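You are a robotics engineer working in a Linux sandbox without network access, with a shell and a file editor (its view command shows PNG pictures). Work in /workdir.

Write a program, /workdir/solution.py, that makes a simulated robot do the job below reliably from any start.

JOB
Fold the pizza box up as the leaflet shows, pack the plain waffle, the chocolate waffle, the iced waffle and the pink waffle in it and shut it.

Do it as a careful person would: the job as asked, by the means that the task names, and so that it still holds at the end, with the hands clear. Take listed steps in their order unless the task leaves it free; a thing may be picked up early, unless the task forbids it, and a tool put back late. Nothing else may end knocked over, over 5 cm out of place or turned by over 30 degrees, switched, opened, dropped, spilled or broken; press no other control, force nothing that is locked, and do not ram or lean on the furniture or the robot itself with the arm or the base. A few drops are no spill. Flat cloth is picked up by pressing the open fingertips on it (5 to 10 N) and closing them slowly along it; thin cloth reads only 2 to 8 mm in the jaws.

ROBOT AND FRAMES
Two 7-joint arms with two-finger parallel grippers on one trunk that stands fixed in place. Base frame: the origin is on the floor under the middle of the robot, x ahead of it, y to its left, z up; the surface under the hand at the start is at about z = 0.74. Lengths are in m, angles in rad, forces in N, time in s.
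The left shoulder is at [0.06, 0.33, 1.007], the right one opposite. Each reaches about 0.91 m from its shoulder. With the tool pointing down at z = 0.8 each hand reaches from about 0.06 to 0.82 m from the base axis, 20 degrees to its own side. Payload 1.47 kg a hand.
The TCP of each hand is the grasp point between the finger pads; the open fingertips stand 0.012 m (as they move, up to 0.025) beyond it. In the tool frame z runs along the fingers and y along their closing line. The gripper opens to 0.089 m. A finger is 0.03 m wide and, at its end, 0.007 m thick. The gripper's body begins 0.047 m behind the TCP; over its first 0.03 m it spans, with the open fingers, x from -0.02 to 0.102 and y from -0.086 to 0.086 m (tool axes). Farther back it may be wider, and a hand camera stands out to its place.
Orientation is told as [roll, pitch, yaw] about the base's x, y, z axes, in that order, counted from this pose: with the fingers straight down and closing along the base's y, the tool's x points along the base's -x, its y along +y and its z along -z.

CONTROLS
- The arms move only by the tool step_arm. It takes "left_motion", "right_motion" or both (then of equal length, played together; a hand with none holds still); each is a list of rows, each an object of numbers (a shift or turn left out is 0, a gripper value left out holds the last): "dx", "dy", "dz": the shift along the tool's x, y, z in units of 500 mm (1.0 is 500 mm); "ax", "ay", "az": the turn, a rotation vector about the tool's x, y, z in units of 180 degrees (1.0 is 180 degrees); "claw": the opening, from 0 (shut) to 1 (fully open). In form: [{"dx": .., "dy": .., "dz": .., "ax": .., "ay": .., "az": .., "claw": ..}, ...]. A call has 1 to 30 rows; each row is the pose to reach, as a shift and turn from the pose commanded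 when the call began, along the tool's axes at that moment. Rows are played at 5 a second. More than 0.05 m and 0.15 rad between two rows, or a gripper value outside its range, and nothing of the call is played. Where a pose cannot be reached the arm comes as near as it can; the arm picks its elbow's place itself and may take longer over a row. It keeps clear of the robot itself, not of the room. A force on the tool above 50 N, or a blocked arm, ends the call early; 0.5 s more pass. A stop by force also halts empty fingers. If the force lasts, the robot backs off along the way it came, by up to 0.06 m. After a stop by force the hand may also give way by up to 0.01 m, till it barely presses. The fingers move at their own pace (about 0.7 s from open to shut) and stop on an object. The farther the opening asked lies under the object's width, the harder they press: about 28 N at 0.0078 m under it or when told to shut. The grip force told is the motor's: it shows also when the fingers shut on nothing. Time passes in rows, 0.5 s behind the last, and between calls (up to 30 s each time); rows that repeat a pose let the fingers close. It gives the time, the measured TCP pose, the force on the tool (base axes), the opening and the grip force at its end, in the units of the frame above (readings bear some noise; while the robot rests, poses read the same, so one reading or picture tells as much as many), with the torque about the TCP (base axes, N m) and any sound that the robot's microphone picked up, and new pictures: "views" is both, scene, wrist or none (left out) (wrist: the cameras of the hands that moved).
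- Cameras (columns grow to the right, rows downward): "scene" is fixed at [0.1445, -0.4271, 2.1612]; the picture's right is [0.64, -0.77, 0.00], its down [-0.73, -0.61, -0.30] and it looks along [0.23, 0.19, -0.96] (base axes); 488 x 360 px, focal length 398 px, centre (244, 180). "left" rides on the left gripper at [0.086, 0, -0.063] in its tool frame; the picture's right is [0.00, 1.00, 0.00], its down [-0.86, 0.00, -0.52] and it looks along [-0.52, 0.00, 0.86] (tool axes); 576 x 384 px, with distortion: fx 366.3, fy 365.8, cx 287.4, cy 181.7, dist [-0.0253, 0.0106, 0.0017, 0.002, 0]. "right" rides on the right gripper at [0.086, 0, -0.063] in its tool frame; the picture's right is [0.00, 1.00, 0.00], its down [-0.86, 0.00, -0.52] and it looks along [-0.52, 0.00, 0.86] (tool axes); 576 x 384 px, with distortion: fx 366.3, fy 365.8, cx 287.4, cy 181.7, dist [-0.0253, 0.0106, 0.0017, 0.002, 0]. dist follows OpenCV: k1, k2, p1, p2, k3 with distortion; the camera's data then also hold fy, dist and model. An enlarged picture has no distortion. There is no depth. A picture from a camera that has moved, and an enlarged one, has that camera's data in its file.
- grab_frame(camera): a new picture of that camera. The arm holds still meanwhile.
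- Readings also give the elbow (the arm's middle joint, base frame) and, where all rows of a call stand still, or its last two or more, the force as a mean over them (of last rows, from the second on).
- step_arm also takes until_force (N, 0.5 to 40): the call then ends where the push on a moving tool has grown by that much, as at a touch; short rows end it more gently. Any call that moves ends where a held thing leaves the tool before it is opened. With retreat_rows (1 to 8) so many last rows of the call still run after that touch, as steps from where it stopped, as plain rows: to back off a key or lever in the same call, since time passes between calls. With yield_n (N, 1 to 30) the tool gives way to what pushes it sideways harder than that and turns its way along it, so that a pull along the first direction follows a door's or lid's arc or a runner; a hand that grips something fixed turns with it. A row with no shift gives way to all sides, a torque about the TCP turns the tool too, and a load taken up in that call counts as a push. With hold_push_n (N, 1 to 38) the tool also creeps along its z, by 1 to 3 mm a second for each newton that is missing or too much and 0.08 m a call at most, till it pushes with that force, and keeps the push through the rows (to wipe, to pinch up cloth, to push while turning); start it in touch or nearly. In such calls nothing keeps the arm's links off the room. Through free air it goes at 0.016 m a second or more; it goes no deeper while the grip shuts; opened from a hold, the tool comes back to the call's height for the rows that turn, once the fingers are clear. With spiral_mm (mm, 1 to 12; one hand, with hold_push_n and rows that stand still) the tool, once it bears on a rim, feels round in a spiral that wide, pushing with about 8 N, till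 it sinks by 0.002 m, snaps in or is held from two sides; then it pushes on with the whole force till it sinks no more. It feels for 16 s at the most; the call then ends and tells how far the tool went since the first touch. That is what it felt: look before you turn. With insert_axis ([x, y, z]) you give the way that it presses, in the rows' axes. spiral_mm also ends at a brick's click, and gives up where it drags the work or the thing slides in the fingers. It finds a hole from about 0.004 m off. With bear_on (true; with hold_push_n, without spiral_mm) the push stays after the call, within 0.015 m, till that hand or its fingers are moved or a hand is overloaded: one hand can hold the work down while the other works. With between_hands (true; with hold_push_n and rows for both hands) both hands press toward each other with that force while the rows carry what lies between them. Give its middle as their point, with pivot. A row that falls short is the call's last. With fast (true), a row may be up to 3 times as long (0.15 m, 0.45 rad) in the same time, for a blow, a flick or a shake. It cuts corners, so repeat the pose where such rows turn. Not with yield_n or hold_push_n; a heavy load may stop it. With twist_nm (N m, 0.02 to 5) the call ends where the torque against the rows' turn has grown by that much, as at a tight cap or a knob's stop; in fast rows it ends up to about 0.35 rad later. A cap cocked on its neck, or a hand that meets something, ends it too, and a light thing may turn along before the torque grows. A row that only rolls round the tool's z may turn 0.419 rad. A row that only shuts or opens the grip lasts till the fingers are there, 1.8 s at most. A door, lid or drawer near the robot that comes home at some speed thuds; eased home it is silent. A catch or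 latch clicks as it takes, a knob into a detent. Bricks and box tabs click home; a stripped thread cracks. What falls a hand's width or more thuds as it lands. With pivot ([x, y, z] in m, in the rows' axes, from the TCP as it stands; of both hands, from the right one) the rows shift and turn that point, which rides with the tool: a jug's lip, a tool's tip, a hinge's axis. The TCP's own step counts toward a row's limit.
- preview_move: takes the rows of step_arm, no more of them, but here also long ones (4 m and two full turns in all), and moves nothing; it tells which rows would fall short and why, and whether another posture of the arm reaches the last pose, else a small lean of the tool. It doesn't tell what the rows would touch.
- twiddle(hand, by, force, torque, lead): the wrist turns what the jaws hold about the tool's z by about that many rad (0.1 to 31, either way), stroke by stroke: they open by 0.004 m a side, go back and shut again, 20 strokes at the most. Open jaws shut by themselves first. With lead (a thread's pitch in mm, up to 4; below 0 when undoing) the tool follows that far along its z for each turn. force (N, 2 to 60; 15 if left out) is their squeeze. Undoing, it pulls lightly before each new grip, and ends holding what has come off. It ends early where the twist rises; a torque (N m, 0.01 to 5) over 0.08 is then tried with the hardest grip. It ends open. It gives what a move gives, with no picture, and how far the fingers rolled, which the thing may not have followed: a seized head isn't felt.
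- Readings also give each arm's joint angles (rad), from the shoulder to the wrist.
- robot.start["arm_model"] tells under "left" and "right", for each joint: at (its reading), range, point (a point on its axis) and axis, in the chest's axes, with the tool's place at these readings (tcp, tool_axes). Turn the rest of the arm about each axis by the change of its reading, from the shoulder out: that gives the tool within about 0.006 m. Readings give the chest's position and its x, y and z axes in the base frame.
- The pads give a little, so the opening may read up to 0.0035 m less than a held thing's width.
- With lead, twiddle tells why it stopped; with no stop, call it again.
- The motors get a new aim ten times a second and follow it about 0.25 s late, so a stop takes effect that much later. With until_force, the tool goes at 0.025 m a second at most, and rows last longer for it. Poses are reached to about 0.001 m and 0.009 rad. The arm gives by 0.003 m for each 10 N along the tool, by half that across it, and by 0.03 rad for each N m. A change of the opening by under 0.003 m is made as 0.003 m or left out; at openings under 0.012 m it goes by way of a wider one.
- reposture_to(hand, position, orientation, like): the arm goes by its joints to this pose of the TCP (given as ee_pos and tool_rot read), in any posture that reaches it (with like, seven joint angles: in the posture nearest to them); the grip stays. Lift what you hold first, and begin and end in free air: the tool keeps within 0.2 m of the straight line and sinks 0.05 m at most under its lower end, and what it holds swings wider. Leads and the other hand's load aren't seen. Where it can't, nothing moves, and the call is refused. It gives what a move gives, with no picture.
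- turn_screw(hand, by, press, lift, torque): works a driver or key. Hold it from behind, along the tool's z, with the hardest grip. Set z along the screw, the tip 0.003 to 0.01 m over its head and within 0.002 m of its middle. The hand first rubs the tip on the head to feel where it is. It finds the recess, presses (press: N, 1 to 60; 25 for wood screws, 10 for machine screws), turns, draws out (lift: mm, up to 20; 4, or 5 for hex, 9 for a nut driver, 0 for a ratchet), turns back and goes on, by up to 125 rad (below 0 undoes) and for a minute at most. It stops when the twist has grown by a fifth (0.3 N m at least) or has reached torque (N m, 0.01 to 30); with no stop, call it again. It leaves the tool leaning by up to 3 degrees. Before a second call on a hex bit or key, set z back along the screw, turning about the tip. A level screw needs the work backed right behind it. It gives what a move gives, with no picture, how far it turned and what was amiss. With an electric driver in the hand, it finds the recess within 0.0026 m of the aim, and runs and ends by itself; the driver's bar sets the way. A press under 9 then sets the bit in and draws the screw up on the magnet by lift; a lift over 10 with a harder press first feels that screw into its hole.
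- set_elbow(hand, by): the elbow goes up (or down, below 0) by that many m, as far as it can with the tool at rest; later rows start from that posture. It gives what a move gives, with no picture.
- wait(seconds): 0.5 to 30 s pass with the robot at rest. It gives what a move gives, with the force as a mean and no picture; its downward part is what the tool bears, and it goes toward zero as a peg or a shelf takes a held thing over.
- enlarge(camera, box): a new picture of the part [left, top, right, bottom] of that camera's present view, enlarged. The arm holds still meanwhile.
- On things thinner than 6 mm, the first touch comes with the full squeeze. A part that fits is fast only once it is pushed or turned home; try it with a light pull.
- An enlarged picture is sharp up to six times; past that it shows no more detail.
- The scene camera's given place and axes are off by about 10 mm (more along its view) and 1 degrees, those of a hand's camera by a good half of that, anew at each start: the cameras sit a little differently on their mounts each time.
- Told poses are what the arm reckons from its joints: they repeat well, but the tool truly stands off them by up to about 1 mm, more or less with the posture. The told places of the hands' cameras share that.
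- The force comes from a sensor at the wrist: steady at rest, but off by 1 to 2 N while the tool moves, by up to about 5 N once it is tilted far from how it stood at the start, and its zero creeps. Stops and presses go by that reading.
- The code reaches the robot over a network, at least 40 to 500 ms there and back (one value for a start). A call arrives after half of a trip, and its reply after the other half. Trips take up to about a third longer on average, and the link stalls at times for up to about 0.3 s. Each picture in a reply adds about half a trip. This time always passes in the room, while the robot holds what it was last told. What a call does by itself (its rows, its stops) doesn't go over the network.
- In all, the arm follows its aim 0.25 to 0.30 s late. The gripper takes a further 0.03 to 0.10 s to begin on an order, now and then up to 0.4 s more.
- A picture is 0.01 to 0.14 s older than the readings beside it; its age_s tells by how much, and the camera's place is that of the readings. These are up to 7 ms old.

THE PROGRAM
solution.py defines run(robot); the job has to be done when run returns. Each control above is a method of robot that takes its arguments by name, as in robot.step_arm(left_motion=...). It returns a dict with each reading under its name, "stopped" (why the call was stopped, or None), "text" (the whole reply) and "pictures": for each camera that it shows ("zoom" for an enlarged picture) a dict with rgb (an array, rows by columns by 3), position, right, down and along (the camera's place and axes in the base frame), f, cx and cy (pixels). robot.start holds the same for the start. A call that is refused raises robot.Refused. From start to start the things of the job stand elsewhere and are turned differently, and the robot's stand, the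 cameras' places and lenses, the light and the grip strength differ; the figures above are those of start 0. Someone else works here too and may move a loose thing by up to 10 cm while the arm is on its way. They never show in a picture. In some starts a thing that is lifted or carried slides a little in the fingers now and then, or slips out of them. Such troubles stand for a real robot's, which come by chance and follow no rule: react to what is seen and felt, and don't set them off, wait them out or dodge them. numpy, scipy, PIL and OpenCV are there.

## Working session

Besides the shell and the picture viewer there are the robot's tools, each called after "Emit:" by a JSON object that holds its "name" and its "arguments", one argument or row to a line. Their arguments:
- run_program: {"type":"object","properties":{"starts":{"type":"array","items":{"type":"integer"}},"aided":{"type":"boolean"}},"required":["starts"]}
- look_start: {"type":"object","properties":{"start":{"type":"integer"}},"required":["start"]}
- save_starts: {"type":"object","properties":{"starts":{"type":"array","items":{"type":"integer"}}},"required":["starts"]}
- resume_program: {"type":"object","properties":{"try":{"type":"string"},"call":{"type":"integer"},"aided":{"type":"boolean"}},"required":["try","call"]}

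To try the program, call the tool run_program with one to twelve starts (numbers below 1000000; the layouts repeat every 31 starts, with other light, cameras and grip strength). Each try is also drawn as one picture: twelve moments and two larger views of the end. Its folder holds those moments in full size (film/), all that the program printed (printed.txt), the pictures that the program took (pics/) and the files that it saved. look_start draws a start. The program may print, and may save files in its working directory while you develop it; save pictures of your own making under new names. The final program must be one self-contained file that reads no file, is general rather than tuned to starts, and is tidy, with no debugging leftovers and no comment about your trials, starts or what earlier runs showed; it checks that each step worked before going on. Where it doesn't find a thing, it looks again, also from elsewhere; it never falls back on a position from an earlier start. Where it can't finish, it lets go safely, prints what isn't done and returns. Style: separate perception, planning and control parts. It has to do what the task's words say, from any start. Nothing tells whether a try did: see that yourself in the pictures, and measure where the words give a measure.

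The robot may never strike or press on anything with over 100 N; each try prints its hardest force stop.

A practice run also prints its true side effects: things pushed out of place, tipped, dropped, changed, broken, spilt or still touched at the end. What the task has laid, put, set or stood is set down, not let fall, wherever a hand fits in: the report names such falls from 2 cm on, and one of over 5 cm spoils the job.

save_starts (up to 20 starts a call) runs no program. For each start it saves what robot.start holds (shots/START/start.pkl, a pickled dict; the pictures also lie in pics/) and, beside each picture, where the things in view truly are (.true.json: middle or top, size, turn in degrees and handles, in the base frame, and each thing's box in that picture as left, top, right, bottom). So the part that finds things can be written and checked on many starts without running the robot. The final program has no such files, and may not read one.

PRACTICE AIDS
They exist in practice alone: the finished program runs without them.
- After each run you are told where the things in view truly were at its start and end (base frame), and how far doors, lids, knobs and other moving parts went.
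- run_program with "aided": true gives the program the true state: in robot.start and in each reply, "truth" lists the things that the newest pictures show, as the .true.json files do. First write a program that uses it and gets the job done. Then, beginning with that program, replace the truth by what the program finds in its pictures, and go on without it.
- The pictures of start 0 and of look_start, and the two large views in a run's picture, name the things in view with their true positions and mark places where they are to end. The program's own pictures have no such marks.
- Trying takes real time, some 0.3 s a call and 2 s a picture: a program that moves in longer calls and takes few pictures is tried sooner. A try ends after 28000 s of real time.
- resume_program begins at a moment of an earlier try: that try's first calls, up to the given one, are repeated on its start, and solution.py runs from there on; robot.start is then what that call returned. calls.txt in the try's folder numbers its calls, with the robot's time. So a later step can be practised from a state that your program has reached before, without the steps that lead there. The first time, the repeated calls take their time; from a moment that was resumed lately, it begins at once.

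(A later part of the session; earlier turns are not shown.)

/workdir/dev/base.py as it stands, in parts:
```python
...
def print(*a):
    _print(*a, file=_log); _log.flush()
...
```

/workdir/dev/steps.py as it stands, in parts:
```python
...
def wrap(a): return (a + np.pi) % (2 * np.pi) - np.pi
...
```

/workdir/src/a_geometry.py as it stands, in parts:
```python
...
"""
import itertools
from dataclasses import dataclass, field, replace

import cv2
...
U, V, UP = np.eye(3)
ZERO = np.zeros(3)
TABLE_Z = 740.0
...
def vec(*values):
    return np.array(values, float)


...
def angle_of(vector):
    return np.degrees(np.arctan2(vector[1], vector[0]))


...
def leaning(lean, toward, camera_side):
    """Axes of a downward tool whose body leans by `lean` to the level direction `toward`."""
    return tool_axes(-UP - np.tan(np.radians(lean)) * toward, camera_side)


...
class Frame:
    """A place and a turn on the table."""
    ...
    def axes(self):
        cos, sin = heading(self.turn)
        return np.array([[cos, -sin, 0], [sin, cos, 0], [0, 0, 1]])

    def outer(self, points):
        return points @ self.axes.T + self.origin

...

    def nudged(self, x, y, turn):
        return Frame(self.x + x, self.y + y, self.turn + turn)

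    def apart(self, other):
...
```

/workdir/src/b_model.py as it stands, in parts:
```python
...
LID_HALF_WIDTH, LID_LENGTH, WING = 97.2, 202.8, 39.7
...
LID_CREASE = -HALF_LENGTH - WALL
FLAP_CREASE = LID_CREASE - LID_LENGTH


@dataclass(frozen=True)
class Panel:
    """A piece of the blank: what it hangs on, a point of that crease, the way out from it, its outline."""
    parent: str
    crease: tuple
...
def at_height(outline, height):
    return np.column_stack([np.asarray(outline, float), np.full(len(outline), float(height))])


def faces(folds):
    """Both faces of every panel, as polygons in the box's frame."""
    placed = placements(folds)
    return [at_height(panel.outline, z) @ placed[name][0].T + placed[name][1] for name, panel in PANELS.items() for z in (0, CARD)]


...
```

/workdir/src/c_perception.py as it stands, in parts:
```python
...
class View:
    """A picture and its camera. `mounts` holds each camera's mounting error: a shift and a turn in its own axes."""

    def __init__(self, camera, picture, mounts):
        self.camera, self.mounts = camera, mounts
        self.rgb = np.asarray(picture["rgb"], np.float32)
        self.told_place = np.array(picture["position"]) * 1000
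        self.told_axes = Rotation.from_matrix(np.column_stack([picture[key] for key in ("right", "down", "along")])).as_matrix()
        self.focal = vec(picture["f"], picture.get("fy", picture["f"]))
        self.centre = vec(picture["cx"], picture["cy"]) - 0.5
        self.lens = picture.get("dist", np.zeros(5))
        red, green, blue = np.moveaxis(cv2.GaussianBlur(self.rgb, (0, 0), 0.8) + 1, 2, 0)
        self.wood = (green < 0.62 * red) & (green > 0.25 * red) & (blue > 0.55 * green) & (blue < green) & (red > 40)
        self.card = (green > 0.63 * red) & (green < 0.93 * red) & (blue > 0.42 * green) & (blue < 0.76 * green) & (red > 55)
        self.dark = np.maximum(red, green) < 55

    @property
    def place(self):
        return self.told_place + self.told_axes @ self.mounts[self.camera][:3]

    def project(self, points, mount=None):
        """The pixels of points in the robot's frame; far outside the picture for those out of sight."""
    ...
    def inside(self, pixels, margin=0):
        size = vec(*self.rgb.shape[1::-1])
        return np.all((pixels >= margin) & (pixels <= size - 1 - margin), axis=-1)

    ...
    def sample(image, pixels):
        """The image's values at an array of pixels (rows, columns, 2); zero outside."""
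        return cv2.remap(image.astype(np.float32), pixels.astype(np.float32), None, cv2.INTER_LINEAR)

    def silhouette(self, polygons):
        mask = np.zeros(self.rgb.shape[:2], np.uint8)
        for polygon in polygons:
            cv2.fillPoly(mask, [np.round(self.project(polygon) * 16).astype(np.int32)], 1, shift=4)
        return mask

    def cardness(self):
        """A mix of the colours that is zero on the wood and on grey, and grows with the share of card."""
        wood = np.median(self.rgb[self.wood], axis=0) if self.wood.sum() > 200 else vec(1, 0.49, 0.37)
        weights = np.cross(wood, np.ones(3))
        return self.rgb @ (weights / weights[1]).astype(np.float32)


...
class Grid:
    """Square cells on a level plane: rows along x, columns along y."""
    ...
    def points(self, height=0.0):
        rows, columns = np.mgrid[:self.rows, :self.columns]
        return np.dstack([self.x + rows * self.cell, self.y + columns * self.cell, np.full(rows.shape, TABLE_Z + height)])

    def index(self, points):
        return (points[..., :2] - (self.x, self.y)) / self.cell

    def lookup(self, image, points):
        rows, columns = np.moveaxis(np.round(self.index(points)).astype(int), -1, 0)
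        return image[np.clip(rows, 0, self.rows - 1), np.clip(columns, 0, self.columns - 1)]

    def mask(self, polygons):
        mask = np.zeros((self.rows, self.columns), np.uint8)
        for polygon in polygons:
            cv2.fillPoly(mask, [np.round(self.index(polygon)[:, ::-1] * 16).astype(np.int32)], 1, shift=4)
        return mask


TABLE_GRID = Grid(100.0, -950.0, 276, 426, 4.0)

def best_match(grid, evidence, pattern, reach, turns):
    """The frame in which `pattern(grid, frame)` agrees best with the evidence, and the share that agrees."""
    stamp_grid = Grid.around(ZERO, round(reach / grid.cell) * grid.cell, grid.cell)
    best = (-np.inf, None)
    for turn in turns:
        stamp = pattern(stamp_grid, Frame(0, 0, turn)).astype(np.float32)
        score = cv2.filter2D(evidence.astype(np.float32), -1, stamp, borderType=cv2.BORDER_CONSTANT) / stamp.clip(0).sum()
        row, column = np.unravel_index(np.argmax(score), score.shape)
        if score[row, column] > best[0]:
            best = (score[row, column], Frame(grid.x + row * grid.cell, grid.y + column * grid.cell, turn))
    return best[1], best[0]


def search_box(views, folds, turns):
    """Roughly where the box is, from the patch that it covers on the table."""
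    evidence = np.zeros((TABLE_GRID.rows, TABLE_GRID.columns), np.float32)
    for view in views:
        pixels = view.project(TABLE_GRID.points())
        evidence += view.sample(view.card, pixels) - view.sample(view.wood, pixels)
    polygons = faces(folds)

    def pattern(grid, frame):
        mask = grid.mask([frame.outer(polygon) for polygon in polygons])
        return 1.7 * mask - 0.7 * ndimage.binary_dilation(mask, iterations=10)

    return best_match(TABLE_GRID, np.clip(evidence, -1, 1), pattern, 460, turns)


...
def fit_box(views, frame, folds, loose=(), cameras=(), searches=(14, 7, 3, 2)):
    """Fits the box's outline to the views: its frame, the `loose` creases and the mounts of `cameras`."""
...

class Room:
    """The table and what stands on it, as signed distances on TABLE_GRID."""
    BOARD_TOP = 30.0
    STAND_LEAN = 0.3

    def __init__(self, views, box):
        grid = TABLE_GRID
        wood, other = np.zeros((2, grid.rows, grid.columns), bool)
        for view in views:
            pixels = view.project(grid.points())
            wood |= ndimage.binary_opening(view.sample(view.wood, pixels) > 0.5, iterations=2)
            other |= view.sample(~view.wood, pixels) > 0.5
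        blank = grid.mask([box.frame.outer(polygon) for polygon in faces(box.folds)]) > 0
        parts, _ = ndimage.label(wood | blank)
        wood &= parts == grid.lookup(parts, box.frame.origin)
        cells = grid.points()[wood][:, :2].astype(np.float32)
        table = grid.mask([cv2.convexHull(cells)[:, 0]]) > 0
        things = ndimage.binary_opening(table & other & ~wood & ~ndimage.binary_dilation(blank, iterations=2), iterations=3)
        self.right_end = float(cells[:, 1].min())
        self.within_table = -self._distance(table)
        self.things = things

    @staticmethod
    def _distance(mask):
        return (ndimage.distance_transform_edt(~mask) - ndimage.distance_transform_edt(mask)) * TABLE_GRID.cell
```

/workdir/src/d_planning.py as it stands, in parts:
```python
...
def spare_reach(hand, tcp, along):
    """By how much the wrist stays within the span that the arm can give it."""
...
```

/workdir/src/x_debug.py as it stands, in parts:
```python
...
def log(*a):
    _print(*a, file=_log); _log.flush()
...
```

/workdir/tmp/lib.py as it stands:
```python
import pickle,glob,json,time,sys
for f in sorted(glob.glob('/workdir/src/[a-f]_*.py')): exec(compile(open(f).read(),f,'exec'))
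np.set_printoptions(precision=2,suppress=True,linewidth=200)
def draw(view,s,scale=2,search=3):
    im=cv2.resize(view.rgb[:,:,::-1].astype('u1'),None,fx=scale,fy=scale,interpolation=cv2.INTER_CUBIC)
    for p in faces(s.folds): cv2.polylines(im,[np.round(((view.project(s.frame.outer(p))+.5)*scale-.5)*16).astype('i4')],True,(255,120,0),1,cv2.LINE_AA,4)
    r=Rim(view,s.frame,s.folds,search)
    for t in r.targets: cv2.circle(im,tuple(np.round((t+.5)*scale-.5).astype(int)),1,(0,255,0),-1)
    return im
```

View /workdir/start0/pics/000_scene.png

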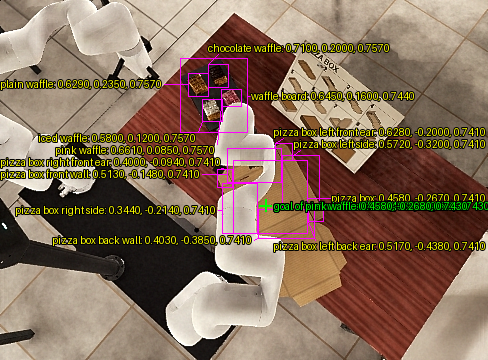

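```bash
cd /workdir && ls runs | tail -8; ls runs/062_start34 shots/3 shots/3/pics; cat shots/3/pics/*scene.true.json | head -c 2500
```

```text
057_start21
058_start21
059_start21
060_start21
061_start21
062_start34
062_start37
062_start40
runs/062_start34:
calls.txt
film.png
log.txt
printed.txt
shots.pkl
solution.py

shots/3:
pics
start.pkl

shots/3/pics:
000_left.json
000_left.png
000_left.true.json
000_right.json
000_right.png
000_right.true.json
000_scene.json
000_scene.png
000_scene.true.json
{"time_s": 0.0, "things": [{"name": "pizza box", "centre": [0.636, -0.312, 0.741], "size": [0.203, 0.213, 0.003], "yaw": -160.0, "tilt": 0, "foot_top_z": [0.74, 0.743], "box": [236, 130, 324, 214]}, {"name": "plain waffle", "centre": [0.696, 0.089, 0.757], "size": [0.052, 0.078, 0.019], "yaw": 39.0, "tilt": 0, "foot_top_z": [0.748, 0.767], "box": [159, 239, 182, 269]}, {"name": "pizza box inside", "top": [0.637, -0.314, 0.743], "size": [0.176, 0.176], "yaw": -160.0}, {"name": "chocolate waffle", "centre": [0.625, 0.037, 0.757], "size": [0.052, 0.078, 0.019], "yaw": 34.0, "tilt": 0, "foot_top_z": [0.748, 0.767], "box": [190, 242, 214, 273]}, {"name": "iced waffle", "centre": [0.623, 0.19, 0.757], "size": [0.052, 0.078, 0.019], "yaw": 32.0, "tilt": 0, "foot_top_z": [0.748, 0.767], "box": [149, 284, 176, 317]}, {"name": "pink waffle", "centre": [0.552, 0.139, 0.757], "size": [0.052, 0.078, 0.019], "yaw": 38.0, "tilt": 0, "foot_top_z": [0.748, 0.767], "box": [183, 288, 206, 321]}, {"name": "pizza box right front ear", "centre": [0.473, -0.23, 0.741], "handles": [[0.47, -0.207, 0.741]], "moves": "turns", "axis": [0.94, 0.34, 0.0], "pivot": [0.483, -0.258, 0.741], "now": -0.0, "shut_open": [90.0, 0.0], "box": [295, 214, 316, 237]}, {"name": "pizza box right side", "centre": [0.518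, -0.355, 0.741], "moves": "turns", "axis": [-0.34, 0.94, 0.0], "pivot": [0.541, -0.347, 0.741], "now": 0.0, "shut_open": [90.0, 0.0], "box": [301, 153, 338, 219]}, {"name": "pizza box wall top", "centre": [0.583, -0.163, 0.741], "moves": "turns", "axis": [0.94, 0.34, 0.0], "pivot": [0.584, -0.167, 0.741], "now": 0.0, "shut_open": [90.0, 0.0], "box": [230, 204, 294, 231]}, {"name": "pizza box inner wall", "centre": [0.573, -0.138, 0.741], "handles": [[0.568, -0.123, 0.741]], "moves": "turns", "axis": [0.94, 0.34, 0.0], "pivot": [0.582, -0.16, 0.741], "now": 0.0, "shut_open": [90.0, 0.0], "box": [225, 206, 293, 245]}, {"name": "pizza box front wall", "centre": [0.592, -0.189, 0.741], "moves": "turns", "axis": [0.94, 0.34, 0.0], "pivot": [0.6, -0.212, 0.741], "now": -0.0, "shut_open": [90.0, 0.0], "box": [230, 189, 300, 230]}, {"name": "waffle board", "centre": [0.624, 0.114, 0.744], "size": [0.185, 0.27, 0.008], "yaw": 36.0, "tilt": 0, "foot_top_z": [0.74, 0.748], "box": [140, 227, 223, 332]}, {"name": "pizza box right back ear", "centre": [0.563, -0.477, 0.741], "handles": [[0.574, -0.495, 0.741]], "moves": "turns", "axis": [-0.94, -0.34, 0.0], "pivot": [0.553, -0.452, 0.741], "now": 0.
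```

```bash
cd /workdir && cat > tmp/v1.py <<'E'
exec(open('tmp/lib.py').read())
ims=[]
for st in (34,37,40):
    S=pickle.load(open(f'runs/062_start{st}/shots.pkl','rb'))
    print([(s[0],s[1]) for s in S])
    row=[cv2.resize(np.array(s[2]['rgb'])[:,:,::-1],(432,288)) for s in S[:5]]
    ims.append(np.hstack(row))
cv2.imwrite('tmp/a.png',np.vstack(ims))
E
python3 tmp/v1.py; ls pics; cat runs/062_start34/calls.txt | head -50; cat runs/062_start34/printed.txt | head -30
```

```text
[('near', 'left'), ('near', 'right'), ('far', 'left'), ('far', 'right'), ('flat', 'scene'), ('cal', 'left'), ('cal', 'left')]
[('near', 'left'), ('near', 'right'), ('far', 'left'), ('far', 'right'), ('flat', 'scene'), ('cal', 'left'), ('cal', 'left')]
[('near', 'left'), ('near', 'right'), ('far', 'left'), ('far', 'right'), ('flat', 'scene'), ('cal', 'left'), ('cal', 'left')]
1 3.6 s reposture_to
2 8.0 s reposture_to
3 9.8 s step_arm
4 9.9 s grab_frame
5 10.1 s grab_frame
6 11.8 s step_arm
7 11.9 s grab_frame
8 12.1 s grab_frame
9 15.4 s step_arm
10 15.5 s grab_frame
11 20.8 s step_arm
12 20.9 s grab_frame
13 23.6 s step_arm
14 23.7 s grab_frame
15 24.9 s step_arm
```

View /workdir/tmp/a.png

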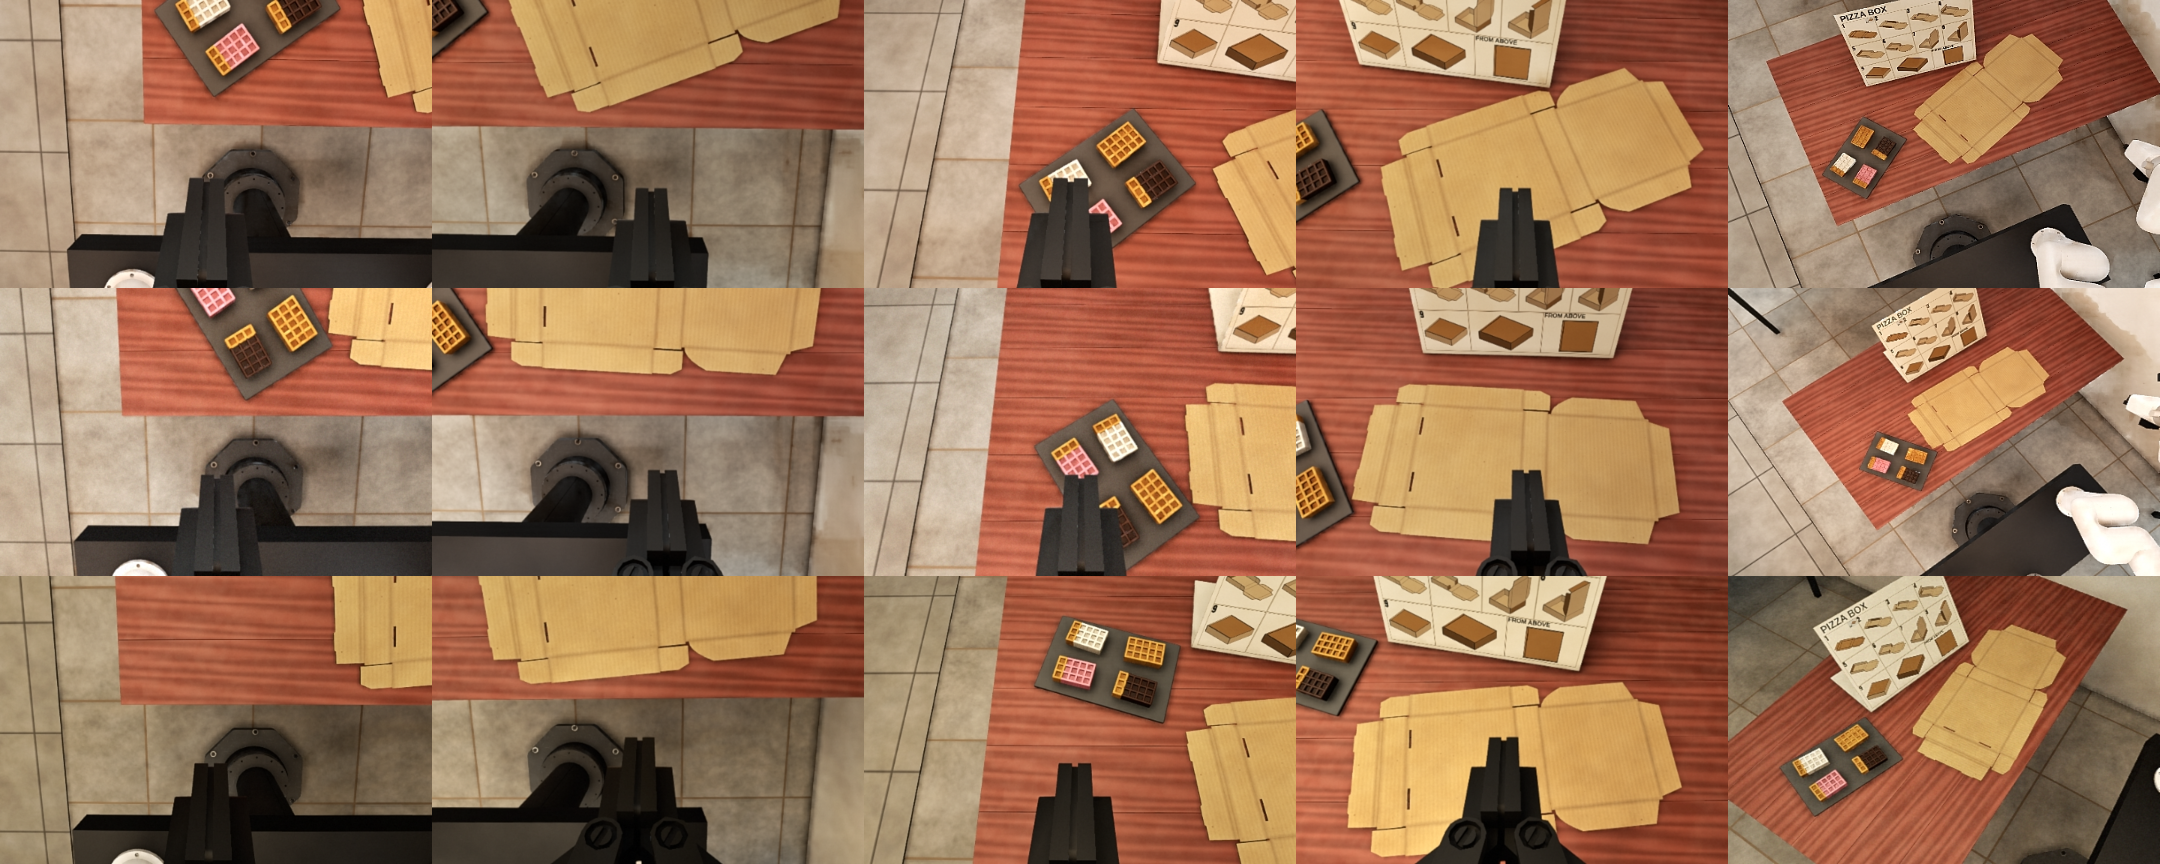

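```bash
cd /workdir && cat > tmp/w1.py <<'E'
exec(open('tmp/lib.py').read())
L=pickle.load(open('tmp/layouts.pkl','rb'))
for i in range(31):
    T=L[i]['T']; t=''
    for n in ('plain','chocolate','iced','pink'):
        if n+' waffle' not in T: t+=' | --'; continue
        w=T[n+' waffle']; p=vec(w['centre'][0]*1000,w['centre'][1]*1000,751); f=Frame(p[0],p[1],w['yaw'])
        best={}
        for ax,d in (('W',f.axes[:,1]),('L',f.axes[:,0])):
            r=[]
            for lean in (0,10,20,30,40,50):
                m=max(spare_reach('left',p+UP*h-14*(a:=leaning(lean,s*d,d)[:,2]),a) for s in (1,-1) for h in (5,))
                r.append(m)
            k=[l for l,m in zip((0,10,20,30,40,50),r) if m>5]
            best[ax]=k[0] if k else f'x{max(r):.0f}'
        dist=np.hypot(*(p-SHOULDER['left'])[:2]); 
        t+=f" | {dist:.0f} a{abs(wrap(w['yaw']+90-angle_of(p-SHOULDER['left']),180)):.0f} W{best['W']} L{best['L']}"
    print(i,int(np.mean(L[i]['edge'])),t)
s=pickle.load(open('shots/0/start.pkl','rb')); print(s['arm_model']['left']['range'], s['arm_model']['right']['range'])
E
python3 tmp/w1.py
```

```text
0 276  | 577 a79 W0 L0 | 663 a76 W0 L0 | 561 a85 W0 L0 | 649 a89 W0 L0
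1 214  | 582 a33 W0 L0 | 534 a31 W0 L0 | 487 a49 W0 L0 | 429 a35 W0 L0
2 364  | 604 a6 W0 L0 | 614 a9 W0 L0 | 479 a1 W0 L0 | 492 a16 W0 L0
3 416  | 680 a30 W0 L0 | 636 a29 W0 L0 | 580 a44 W0 L0 | 528 a31 W0 L0
4 322  | 498 a12 W0 L0 | 528 a27 W0 L0 | 619 a16 W0 L0 | 644 a18 W0 L0
5 454  | 804 a58 Wx-12 L30 | 729 a60 W10 L10 | 751 a73 Wx-7 L10 | 670 a65 W0 L0
6 414  | 597 a64 W0 L0 | 521 a54 W0 L0 | 666 a48 W0 L0 | 600 a48 W0 L0
7 370  | 601 a17 W0 L0 | 579 a13 W0 L0 | 485 a28 W0 L0 | 456 a12 W0 L0
8 268  | 531 a25 W0 L0 | 505 a11 W0 L0 | 648 a14 W0 L0 | 627 a12 W0 L0
9 412  | 848 a84 Wx-127 L40 | 760 a88 Wx-44 L20 | 850 a81 Wx-124 L40 | 763 a86 Wx-45 L20
10 414  | 525 a65 W0 L0 | 604 a64 W0 L0 | 480 a71 W0 L0 | 564 a80 W0 L0
11 372  | 630 a17 W0 L0 | 606 a14 W0 L0 | 514 a28 W0 L0 | 484 a13 W0 L0
12 366  | 404 a72 W0 L0 | 490 a80 W0 L0 | 452 a63 W0 L0 | 530 a62 W0 L0
13 416  | 781 a81 Wx-57 L20 | 693 a85 W0 L0 | 778 a83 Wx-55 L20 | 690 a88 W0 L0
14 366  | 558 a52 W0 L0 | 495 a40 W0 L0 | 648 a37 W0 L0 | 594 a36 W0 L0
15 416  | 667 a12 W0 L0 | 686 a14 W0 L0 | 544 a7 W0 L0 | 567 a22 W0 L0
16 368  | 724 a2 W10 Lx-8 | 721 a0 W10 Lx-5 | 600 a11 W0 L0 | 596 a4 W0 L0
17 214  | 555 a31 W0 L0 | 520 a17 W0 L0 | 669 a19 W0 L0 | 639 a18 W0 L0
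18 408  | 595 a53 W0 L0 | 524 a53 W0 L0 | 535 a71 W0 L0 | 455 a61 W0 L0
19 418  | 605 a64 W0 L0 | 687 a72 W0 L0 | 663 a61 W0 L0 | 739 a59 W20 L10
20 278  | 637 a48 W0 L0 | 702 a48 W0 L0 | 556 a50 W0 L0 | 630 a61 W0 L0
21 368  | 499 a76 W0 L0 | 413 a79 W0 L0 | 490 a82 W0 L0 | 402 a88 W0 L0
22 366  | 678 a18 W0 L0 | 652 a16 W0 L0 | 563 a30 W0 L0 | 531 a15 W0 L0
23 318  | 394 a89 W0 L0 | 481 a86 W0 L0 | 409 a78 W0 L0 | 493 a75 W0 L0
24 318  | 600 a6 W0 L0 | 594 a2 W0 L0 | 477 a15 W0 L0 | 468 a2 W0 L0
25 422  | 546 a71 W0 L0 | 628 a69 W0 L0 | 511 a77 W0 L0 | 598 a84 W0 L0
26 370  | 534 a72 W0 L0 | 450 a74 W0 L0 | 516 a87 W0 L0 | 429 a87 W0 L0
27 258  | 513 a39 W0 L0 | 569 a41 W0 L0 | 418 a42 W0 L0 | 485 a55 W0 L0
28 416  | 617 a24 W0 L0 | 591 a11 W0 L0 | 735 a14 W10 Lx0 | 714 a13 W10 L10
29 418  | 760 a13 W20 Lx-27 | 779 a14 W20 Lx-42 | 637 a7 W0 L0 | 659 a21 W0 L0
30 320  | 686 a7 W0 L0 | 696 a9 W0 L0 | 560 a0 W0 L0 | 574 a15 W0 L0
[[-3.05433, 3.05433], [-2.02458, 2.05949], [-3.05433, 3.05433], [-0.05236, 3.15905], [-3.05433, 3.05433], [-1.65806, 3.10669], [-3.05433, 3.05433]] [[-3.05433, 3.05433], [-2.02458, 2.05949], [-3.05433, 3.05433], [-0.05236, 3.15905], [-3.05433, 3.05433], [-1.65806, 3.10669], [-3.05433, 3.05433]]
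```

```bash
cd /workdir && cat > tmp/w2.py <<'E'
exec(open('tmp/lib.py').read())
M={c:np.zeros(6) for c in ('left','right','scene')}
tiles=[]
for i in range(31):
    s=pickle.load(open(f'shots/{i}/start.pkl','rb'))
    for c in ('left','scene'):
        v=View(c,s['pictures'][c],M); T={t['name']:t for t in json.load(open(f'shots/{i}/pics/000_{c}.true.json'))['things']}
        if 'waffle board' not in T or len([n for n in T if n.endswith(' waffle')])<3: continue
        b=T['waffle board']; f=Frame(b['centre'][0]*1000,b['centre'][1]*1000,b['yaw'])
        P=Grid(-110,-150,147,200,1.5).points(0); P[...,2]=20
        tiles.append(v.sample(v.rgb,v.project(f.outer(P)))[...,::-1].astype('u1'))
print(len(tiles)); tiles+=[tiles[0]*0]*8
cv2.imwrite('tmp/a.png',np.vstack([np.hstack(tiles[r*8:r*8+8]) for r in range(len(tiles)//8)]))
E
python3 tmp/w2.py
```

```text
50
```

View /workdir/tmp/a.png

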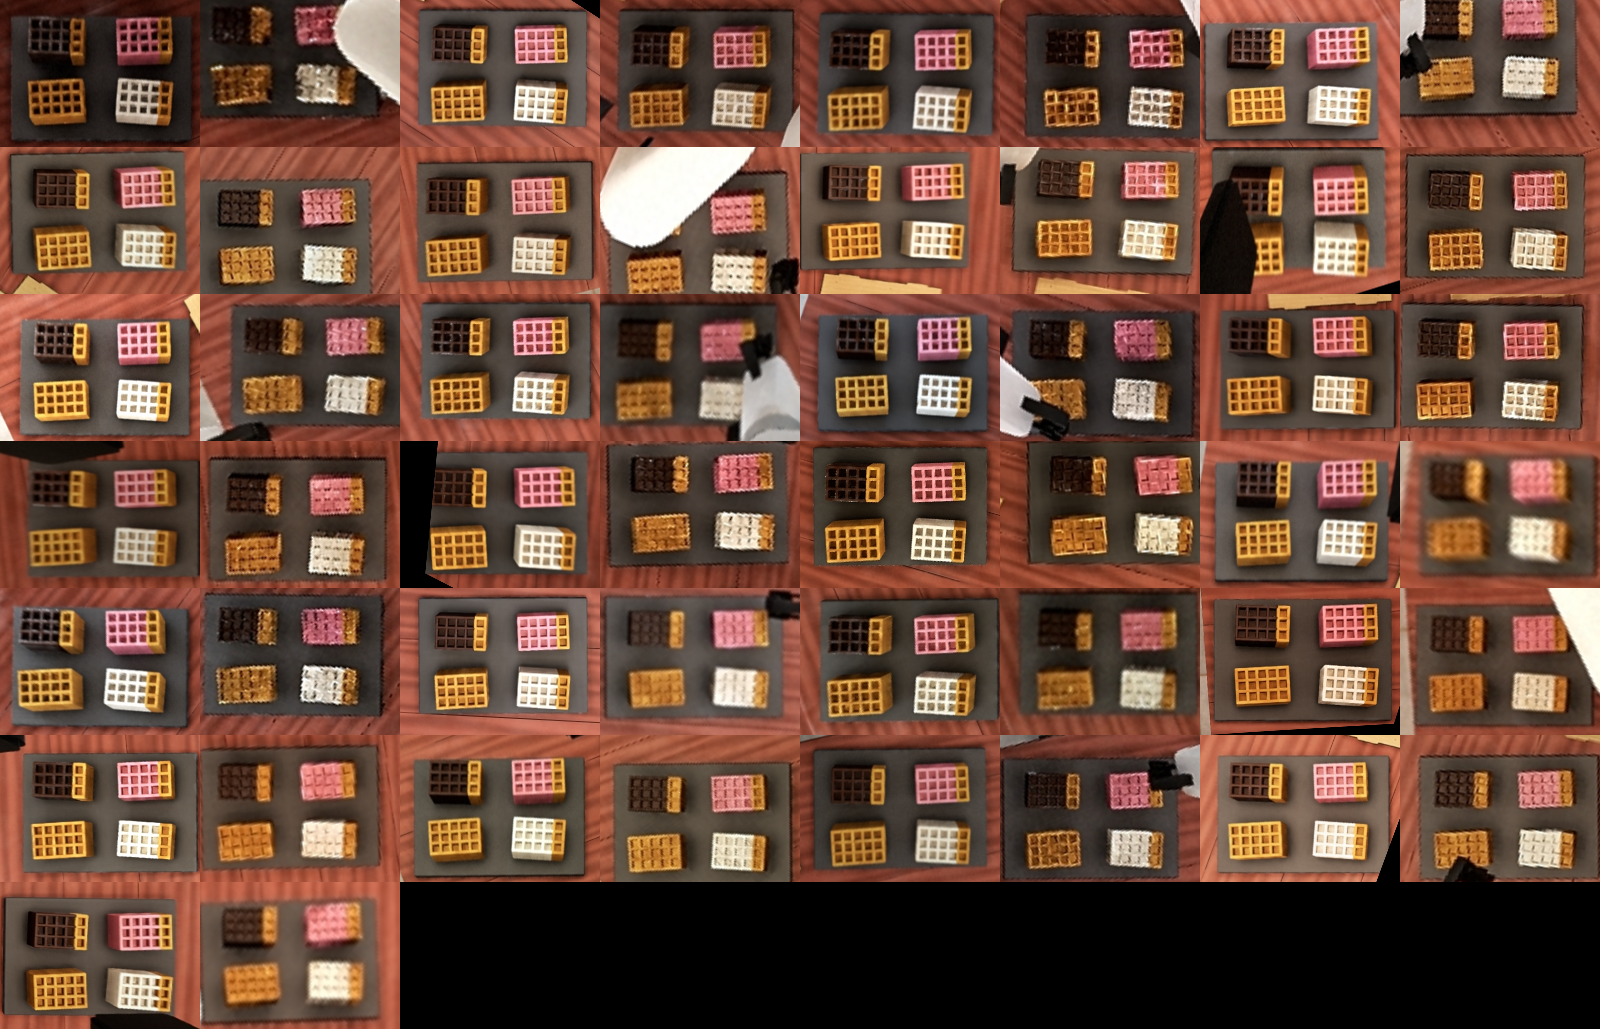

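```bash
cd /workdir && cat > tmp/w3.py <<'E'
exec(open('tmp/lib.py').read())
M={c:np.zeros(6) for c in ('left','right','scene')}
D={}
def patch(v,f,x0,x1,y0,y1,z):
    P=Grid(x0,y0,int(x1-x0),int(y1-y0),1.).points(0); P[...,2]=z; px=v.project(f.outer(P))
    return v.sample(v.rgb,px).reshape(-1,3) if v.inside(px).all() else None
for i in range(31):
    s=pickle.load(open(f'shots/{i}/start.pkl','rb'))
    for c in ('left',):
        v=View(c,s['pictures'][c],M); T={t['name']:t for t in json.load(open(f'shots/{i}/pics/000_{c}.true.json'))['things']}
        wood=np.median(v.rgb[v.wood],0)
        def add(n,p):
            if p is not None and np.median(p)>3: D.setdefault(n,[]).append(np.log((np.median(p,0)*.5+p.mean(0)*.5+8)/(wood+8)))
        F=lambda t,d=0:Frame(t['centre'][0]*1000,t['centre'][1]*1000,t['yaw']+d)
        for n in ('plain','chocolate','iced','pink'):
            if n+' waffle' in T: add(n,patch(v,F(T[n+' waffle']),-15,15,-25,5,27))
        if 'waffle board' in T: add('board',patch(v,F(T['waffle board']),-60,60,-6,6,8))
        if 'pizza box' in T: add('card',patch(v,F(T['pizza box'],-180),-40,40,60,100,3))
        D.setdefault('woodabs',[]).append(np.log(wood))
for n,a in D.items():
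    a=np.array(a); f=np.c_[a[:,1]-a[:,0],a[:,2]-a[:,1],a.mean(1)]
    print(n,len(a),np.exp(np.median(a,0)),'p10',np.percentile(f,10,axis=0),'p50',np.median(f,0),'p90',np.percentile(f,90,axis=0))
E
python3 tmp/w3.py
```

```text
plain 29 [1.08 1.4  0.79] p10 [ 0.21 -0.63 -0.01] p50 [ 0.25 -0.58  0.05] p90 [ 0.3  -0.52  0.15]
chocolate 30 [0.38 0.46 0.45] p10 [ 0.13 -0.02 -1.01] p50 [ 0.2   0.02 -0.84] p90 [ 0.3   0.1  -0.58]
iced 31 [1.32 2.34 2.68] p10 [0.53 0.1  0.54] p50 [0.57 0.14 0.7 ] p90 [0.62 0.17 0.83]
pink 31 [1.24 1.43 1.86] p10 [0.12 0.22 0.33] p50 [0.15 0.27 0.4 ] p90 [0.19 0.32 0.49]
board 25 [0.53 0.9  1.04] p10 [ 0.46  0.11 -0.34] p50 [ 0.52  0.14 -0.23] p90 [ 0.59  0.18 -0.16]
woodabs 31 [164.  84.  62.] p10 [-0.77 -0.35  4.31] p50 [-0.67 -0.29  4.56] p90 [-0.63 -0.21  4.72]
card 7 [1.22 1.85 1.51] p10 [ 0.38 -0.22  0.37] p50 [ 0.4  -0.22  0.41] p90 [ 0.43 -0.18  0.47]
```

```bash
cd /workdir && tail -12 runs/062_start34/log.txt | cut -c1-600; grep -h -i "reach\|heard\|short" runs/0[0-5]*/log.txt runs/0[0-5]*/printed.txt 2>/dev/null | sed 's/[0-9]\+/N/g' | cut -c1-260 | sort | uniq -c | sort -rn | head -20; cat dev/ctl.py | sed -n 1,70p | grep -n -i "reach\|stopped" 
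```

```text
right_ee_pos: [0.3008, -0.5905, 1.0614]
right_tool_rot: [0.003, 0.541, 2.361]
right_ft_force: [0.1, -0.3, 0.4]
right_ft_torque: [0.07, 0.05, 0.01]
right_opening: 0.0
right_grasp_force: 22.6
right_joint angles: [-0.571, -0.883, -0.215, 2.66, -0.251, 0.82, 0.15]
right_elbow: [-0.109, -0.2351, 1.2331]
left joints allow a turn about the tool's z of: [1.745, -4.363]
chest position: [0.0001, -0.0001, 1.007]
chest axes: [[1.0, 0.0, 0.0], [0.0, 1.0, 0.0001], [0.0, -0.0001, 1.0]]
24.9
     16     if (r['stopped'] and not kw) or 'out of reach' in r['text']: raise Stop()
      2   note: ['right hand out of reach, approached as far as the arm can: row N (row N: the arm would meet the other arm; short by N.N m and N.N rad)']
      2   note: ['left hand out of reach, approached as far as the arm can: row N (row N: joint N at its end (N is at the shoulder); short by N.N m and N.N rad)']
      1 right hand out of reach, approached as far as the arm can: row N (row N: joint N at its end (N is at the shoulder); short by N.N m and N.N rad)
      1   note: ['right hand out of reach, approached as far as the arm can: row N (row N: the arm would meet the other arm; short by N.N m and N.N rad)', 'the left wrist leant on something, up to N N']
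      1   note: ['left hand out of reach, approached as far as the arm can: row N (row N: the arm is stretched; short by N.N m and N.N rad)']
      1   note: ['heard: click, click']
45:        while r['stopped'] and 'left the tool' in r['text']:
48:        if (r['stopped'] and not kw) or 'out of reach' in r['text']: raise Stop()
49:        if r['stopped']:
```

```bash
cd /workdir && python3 - <<'E'
import re
# ---------------------------------------------------------------- geometry
s=open('src/a_geometry.py').read()
s=s.replace("import itertools\nfrom dataclasses","import itertools\nimport re\nfrom dataclasses")
s=s.replace('''    def nudged(self, x, y, turn):
        return Frame(self.x + x, self.y + y, self.turn + turn)
''','''    def place(self, inner):
        """A frame that is given within this one, told in the robot's frame."""
        return Frame(*self.outer(vec(inner.x, inner.y, 0))[:2], self.turn + inner.turn)

    def toward(self, goal, share):
        return Frame(self.x + (goal.x - self.x) * share, self.y + (goal.y - self.y) * share,
                     self.turn + wrap(goal.turn - self.turn) * share)
''')
open('src/a_geometry.py','w').write(s)
# ---------------------------------------------------------------- model
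s=open('src/b_model.py').read()
s=s.replace('''FLAP_CREASE = LID_CREASE - LID_LENGTH
''','''FLAP_CREASE = LID_CREASE - LID_LENGTH

# A waffle's frame has u across it and v along it, toward the end that bears no topping.
WAFFLES = ("plain", "chocolate", "iced", "pink")
WAFFLE_WIDTH, WAFFLE_LENGTH, WAFFLE_HEIGHT = 52.0, 78.0, 19.0
BOARD_WIDTH, BOARD_LENGTH, BOARD_HEIGHT = 185.0, 270.0, 8.0
''')
s=s.replace('''def faces(folds):''','''def rectangle(width, length, middle=0.0):
    return at_height([(a * width / 2, middle + b * length / 2) for a, b in ((1, 1), (-1, 1), (-1, -1), (1, -1))], 0)


def faces(folds):''')
open('src/b_model.py','w').write(s)
# ---------------------------------------------------------------- perception
s=open('src/c_perception.py').read()
s=s.replace('''own axes."""

    def __init__(self, camera''','''own axes."""
    # Against the table's wood, as logarithms: green over red, blue over green, brightness.
    TINTS = {"wood": (0, 0, 0), "plain": (0.25, -0.58, 0.05), "chocolate": (0.2, 0.02, -0.84), "iced": (0.57, 0.14, 0.7),
             "pink": (0.15, 0.27, 0.4), "board": (0.52, 0.14, -0.23), "card": (0.4, -0.22, 0.41), "finger": (0.55, 0.2, -1.2)}

    def __init__(self, camera''')
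s=s.replace('''        self.dark = np.maximum(red, green) < 55

    @property
    def place(self):
        return self.told_place + self.told_axes @ self.mounts[self.camera][:3]
''','''        self.dark = np.maximum(red, green) < 55
        self.wood_colour = np.median(self.rgb[self.wood], axis=0) if self.wood.sum() > 1000 else vec(164, 84, 62)
''')
s=s.replace('''        wood = np.median(self.rgb[self.wood], axis=0) if self.wood.sum() > 200 else vec(1, 0.49, 0.37)
        weights = np.cross(wood, np.ones(3))
        return self.rgb @ (weights / weights[1]).astype(np.float32)
''','''        weights = np.cross(self.wood_colour, np.ones(3))
        return self.rgb @ (weights / weights[1]).astype(np.float32)

    def tints(self, grid, height):
        """For each known tint, the cells of a level plane that show it."""
        pixels = self.project(grid.points(height))
        colours = cv2.GaussianBlur(self.sample(cv2.GaussianBlur(self.rgb, (0, 0), 1), pixels), (0, 0), 2 / grid.cell)
        red, green, blue = np.moveaxis(np.log((colours + 8) / (self.wood_colour + 8)), 2, 0)
        tint = np.dstack([green - red, blue - green, (red + green + blue) / 3])
        nearest = np.argmin([np.linalg.norm((tint - known) * (1, 1, 0.35), axis=2) for known in self.TINTS.values()], axis=0)
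        return {name: (nearest == i) & self.inside(pixels) for i, name in enumerate(self.TINTS)}
''')
a=s.index('def best_match'); b=s.index('def search_box')
s=s[:a]+'''def best_match(grid, layers, pattern, reach, turns, within=np.inf):
    """The frame in which the stamps `pattern(grid, frame)` agree best with the layers, and the share that agrees.

    With `within`, only frames that near to the grid's middle count.
    """
    stamp_grid = Grid.around(ZERO, round(reach / grid.cell) * grid.cell, grid.cell)
    cells = grid.points()
    allowed = np.linalg.norm(cells - cells.mean(axis=(0, 1)), axis=2) <= within
    best = (-np.inf, None)
    for turn in turns:
        stamps = np.array(pattern(stamp_grid, Frame(0, 0, turn)), np.float32)
        score = sum(cv2.filter2D(layer.astype(np.float32), -1, stamp, borderType=cv2.BORDER_CONSTANT) for layer, stamp in zip(layers, stamps))
        score = np.where(allowed, score / stamps.clip(0).sum(), -np.inf)
        place = np.unravel_index(np.argmax(score), score.shape)
        if score[place] > best[0]:
            best = (score[place], Frame(*cells[place][:2], turn))
    return best[1], best[0]


'''+s[b:]
s=s.replace("return 1.7 * mask - 0.7 * ndimage.binary_dilation(mask, iterations=10)","return [1.7 * mask - 0.7 * ndimage.binary_dilation(mask, iterations=10)]")
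s=s.replace("best_match(TABLE_GRID, np.clip(evidence, -1, 1), pattern, 460, turns)","best_match(TABLE_GRID, [np.clip(evidence, -1, 1)], pattern, 460, turns)")
a=s.index('class Room')
s=s[:a]+'''def likeliest(views, frame, guesses):
    """Of several sets of crease angles, the one whose outline takes in the most card and the least wood."""
    def score(folds):
        polygons = [frame.outer(polygon) for polygon in faces(folds)]
        return sum(int((view.silhouette(polygons) * (view.card.astype(int) - view.wood)).sum()) for view in views)

    return guesses[int(np.argmax([score(folds) - 3 * rank for rank, folds in enumerate(guesses)]))]


def search_waffle(view, name, grid, floor):
    """Roughly where a waffle lies, by its colours, and how well they fit."""
    tints = view.tints(grid, floor + WAFFLE_HEIGHT / 2)

    def pattern(grid, frame):
        whole, bare, around = (grid.mask([frame.outer(rectangle(*size))]).astype(float) for size in (
            (WAFFLE_WIDTH, WAFFLE_LENGTH), (WAFFLE_WIDTH, 18, 30), (WAFFLE_WIDTH + 24, WAFFLE_LENGTH + 24)))
        coated = whole if name == "plain" else whole - bare
        return [1.6 * coated - 0.6 * around, (whole - coated) - 0.3 * (around - whole)]

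    return best_match(grid, [tints[name], tints["plain"]], pattern, 66, range(0, 180 if name == "plain" else 360, 9))


def fit_waffle(view, frame, floor):
    """Refines a waffle's frame by the ribs on its top; also tells how plainly they show there."""
    grid = Grid.around(frame.origin, 62, 1.0)
    level = np.log(view.sample(view.rgb.mean(axis=2), view.project(grid.points(floor + WAFFLE_HEIGHT))) + 8)
    detail = cv2.GaussianBlur(level, (0, 0), 1) - cv2.GaussianBlur(level, (0, 0), 5)
    detail /= np.sqrt(cv2.GaussianBlur(detail ** 2, (0, 0), 5) + 0.03 ** 2)

    def pattern(grid, frame):
        u, v, _ = np.moveaxis(frame.inner(grid.points()), 2, 0)
        on_top = (np.abs(u) < WAFFLE_WIDTH / 2 - 1) & (np.abs(v) < WAFFLE_LENGTH / 2 - 1)
        return [-on_top * (np.cos(2 * np.pi * u / 16.0) + np.cos(2 * np.pi * v / 14.8))]

    return best_match(grid, [detail], pattern, 48, frame.turn + np.arange(-10, 10.1, 1), within=7)


class Room:
    """The table and what else stands on it, as signed distances on TABLE_GRID."""

    def __init__(self, views, box):
        grid = TABLE_GRID
        wood = np.zeros((grid.rows, grid.columns), bool)
        for view in views:
            shown = (view.sample(view.wood, view.project(grid.points())) > 0.5) & ~view.tints(grid, 0)["board"]
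            wood |= ndimage.binary_opening(shown, iterations=2)
        blank = ndimage.binary_dilation(grid.mask([box.frame.outer(polygon) for polygon in faces(box.folds)]), iterations=2)
        parts, _ = ndimage.label(wood | blank)
        wood &= parts == grid.lookup(parts, box.frame.origin)
        cells = grid.points()[wood][:, :2].astype(np.float32)
        table = grid.mask([cv2.convexHull(cells)[:, 0]]) > 0
        self.right_end = float(cells[:, 1].min())
        self.within_table = -self._distance(table)
        self.board, self.board_match = self.search_board(views, grid)
        self.place_board(self.board)
        tall = ndimage.binary_opening(table & ~wood & ~blank & (self.from_board > 22), iterations=4)
        self.from_stand = self._distance(np.maximum.accumulate(tall, axis=0))

    @staticmethod
    def search_board(views, grid):
        """The waffles' board: a dark grey rectangle with wood around it."""
        tints = [view.tints(grid, BOARD_HEIGHT) for view in views]
        grey, wood = (np.clip(sum(tint[name].astype(int) - tint[other] for tint in tints), 0, 1)
                      for name, other in (("board", "wood"), ("wood", "board")))

        def pattern(grid, frame):
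            inner, whole, around = (grid.mask([frame.outer(rectangle(BOARD_WIDTH + more, BOARD_LENGTH + more))]).astype(float)
                                    for more in (-40, 0, 40))
            return [2 * whole - inner - around, around - 2 * whole]

        return best_match(grid, [grey, wood], pattern, 192, range(0, 180, 4))

    def place_board(self, frame):
        self.board = frame
        self.from_board = self._distance(TABLE_GRID.mask([frame.outer(rectangle(BOARD_WIDTH, BOARD_LENGTH))]) > 0)

    def clearance(self, points):
        """How far each point stays from the board with its waffles, from the leaning stand and from the table's right end."""
        height = points[..., 2] - TABLE_Z
        return np.minimum.reduce([np.maximum(TABLE_GRID.lookup(self.from_board, points), height - 30) - 8,
                                  TABLE_GRID.lookup(self.from_stand, points) + 0.45 * height - 15, points[..., 1] - self.right_end - 15])

    @staticmethod
    def _distance(mask):
        if not mask.any():
            return np.full(mask.shape, 1000.0)
        return (ndimage.distance_transform_edt(~mask) - ndimage.distance_transform_edt(mask)) * TABLE_GRID.cell


'''
open('src/c_perception.py','w').write(s)
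E
cat > tmp/r1.py <<'E'
exec(open('tmp/lib.py').read())
ims=[]
for st in (34,37,40):
    S=pickle.load(open(f'runs/062_start{st}/shots.pkl','rb')); M={c:np.zeros(6) for c in ('left','right','scene')}
    vs=[View(s[1],s[2],M) for s in S]; T={t['name']:t for s in S for t in s[3] or []}
    t0=time.time(); fr,sc=search_box(vs[:5],{},range(-36,37,4)); f=fit_box(vs,fr,{},cameras=tuple(M),searches=(16,10,5,3,2)); t1=time.time()
    r=Room(vs,f); g=TABLE_GRID; print(st,round(t1-t0,1),round(time.time()-t1,1),r.board,r.board_match,T.get('waffle board',{}).get('centre'),T.get('waffle board',{}).get('yaw'),r.right_end)
    ims.append(np.dstack([(r.from_stand<0)*255,(r.within_table>0)*100+(r.from_board<0)*150,g.mask([f.frame.outer(p) for p in faces({})])*255]).astype('u1')[::-1,::-1].copy())
    for n in WAFFLES:
        a,sc=search_waffle(vs[2],n,Grid.around(r.board.origin,250,3.),8); b,sb=fit_waffle(vs[2],a,8); t=T.get(n+' waffle')
        print('  ',n,round(sc,2),round(sb,2),*([vec(a.x,a.y,a.turn)-vec(t['centre'][0]*1000,t['centre'][1]*1000,t['yaw']),vec(b.x,b.y,b.turn)-vec(t['centre'][0]*1000,t['centre'][1]*1000,t['yaw'])] if t else []))
cv2.imwrite('tmp/a.png',np.hstack(ims))
E
sed -i 's/return \[-on_top \* (np.cos(2 \* np.pi \* u \/ 16.0) + np.cos(2 \* np.pi \* v \/ 14.8))\]/return [-(np.cos(2 * np.pi * u \/ 16.0) + np.cos(2 * np.pi * v \/ 14.8)) * on_top]/' src/c_perception.py; python3 tmp/r1.py
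```

```text
34 1.1 1.3 Frame(x=np.float64(624.0), y=np.float64(114.0), turn=36) 0.8440246 [0.624, 0.114, 0.744] 36.0 -950.0
   plain 0.87 1.76 [-1.  0. -3.] [0. 0. 0.]
   chocolate 0.84 1.54 [-2. -2.  2.] [0. 1. 0.]
   iced 0.57 0.36 [-141.  148.  -32.] [-139.  146.  -30.]
   pink 0.35 0.42 [ 38. -50. 178.] [ 40. -53. 176.]
37 1.1 1.4 Frame(x=np.float64(612.0), y=np.float64(110.0), turn=124) 0.8232777 [0.611, 0.111, 0.744] -58.0 -942.0
   plain 0.88 1.81 [  2.  -1. 181.] [  1.  -1. 180.]
   chocolate 0.47 0.9 [ 13. -42. 276.] [ 12. -46. 272.]
   iced 0.82 1.46 [  4.  -1. 359.] [  1.  -1. 360.]
   pink 0.7 1.34 [  3.  -4. 371.] [  1.  -2. 362.]
40 1.1 1.2 Frame(x=np.float64(828.0), y=np.float64(106.0), turn=160) 0.77901024 None None -946.0
   plain 0.88 1.64 [ -4.  -3. 185.] [ -2.  -1. 180.]
   chocolate 0.87 1.3 [ -1.  -5. 361.] [  0.  -1. 361.]
   iced 0.8 1.43 [  1.  -3. 363.] [ -2.  -2. 360.]
   pink 0.82 1.59 [  1.  -2. 366.] [ -1.  -2. 360.]
```

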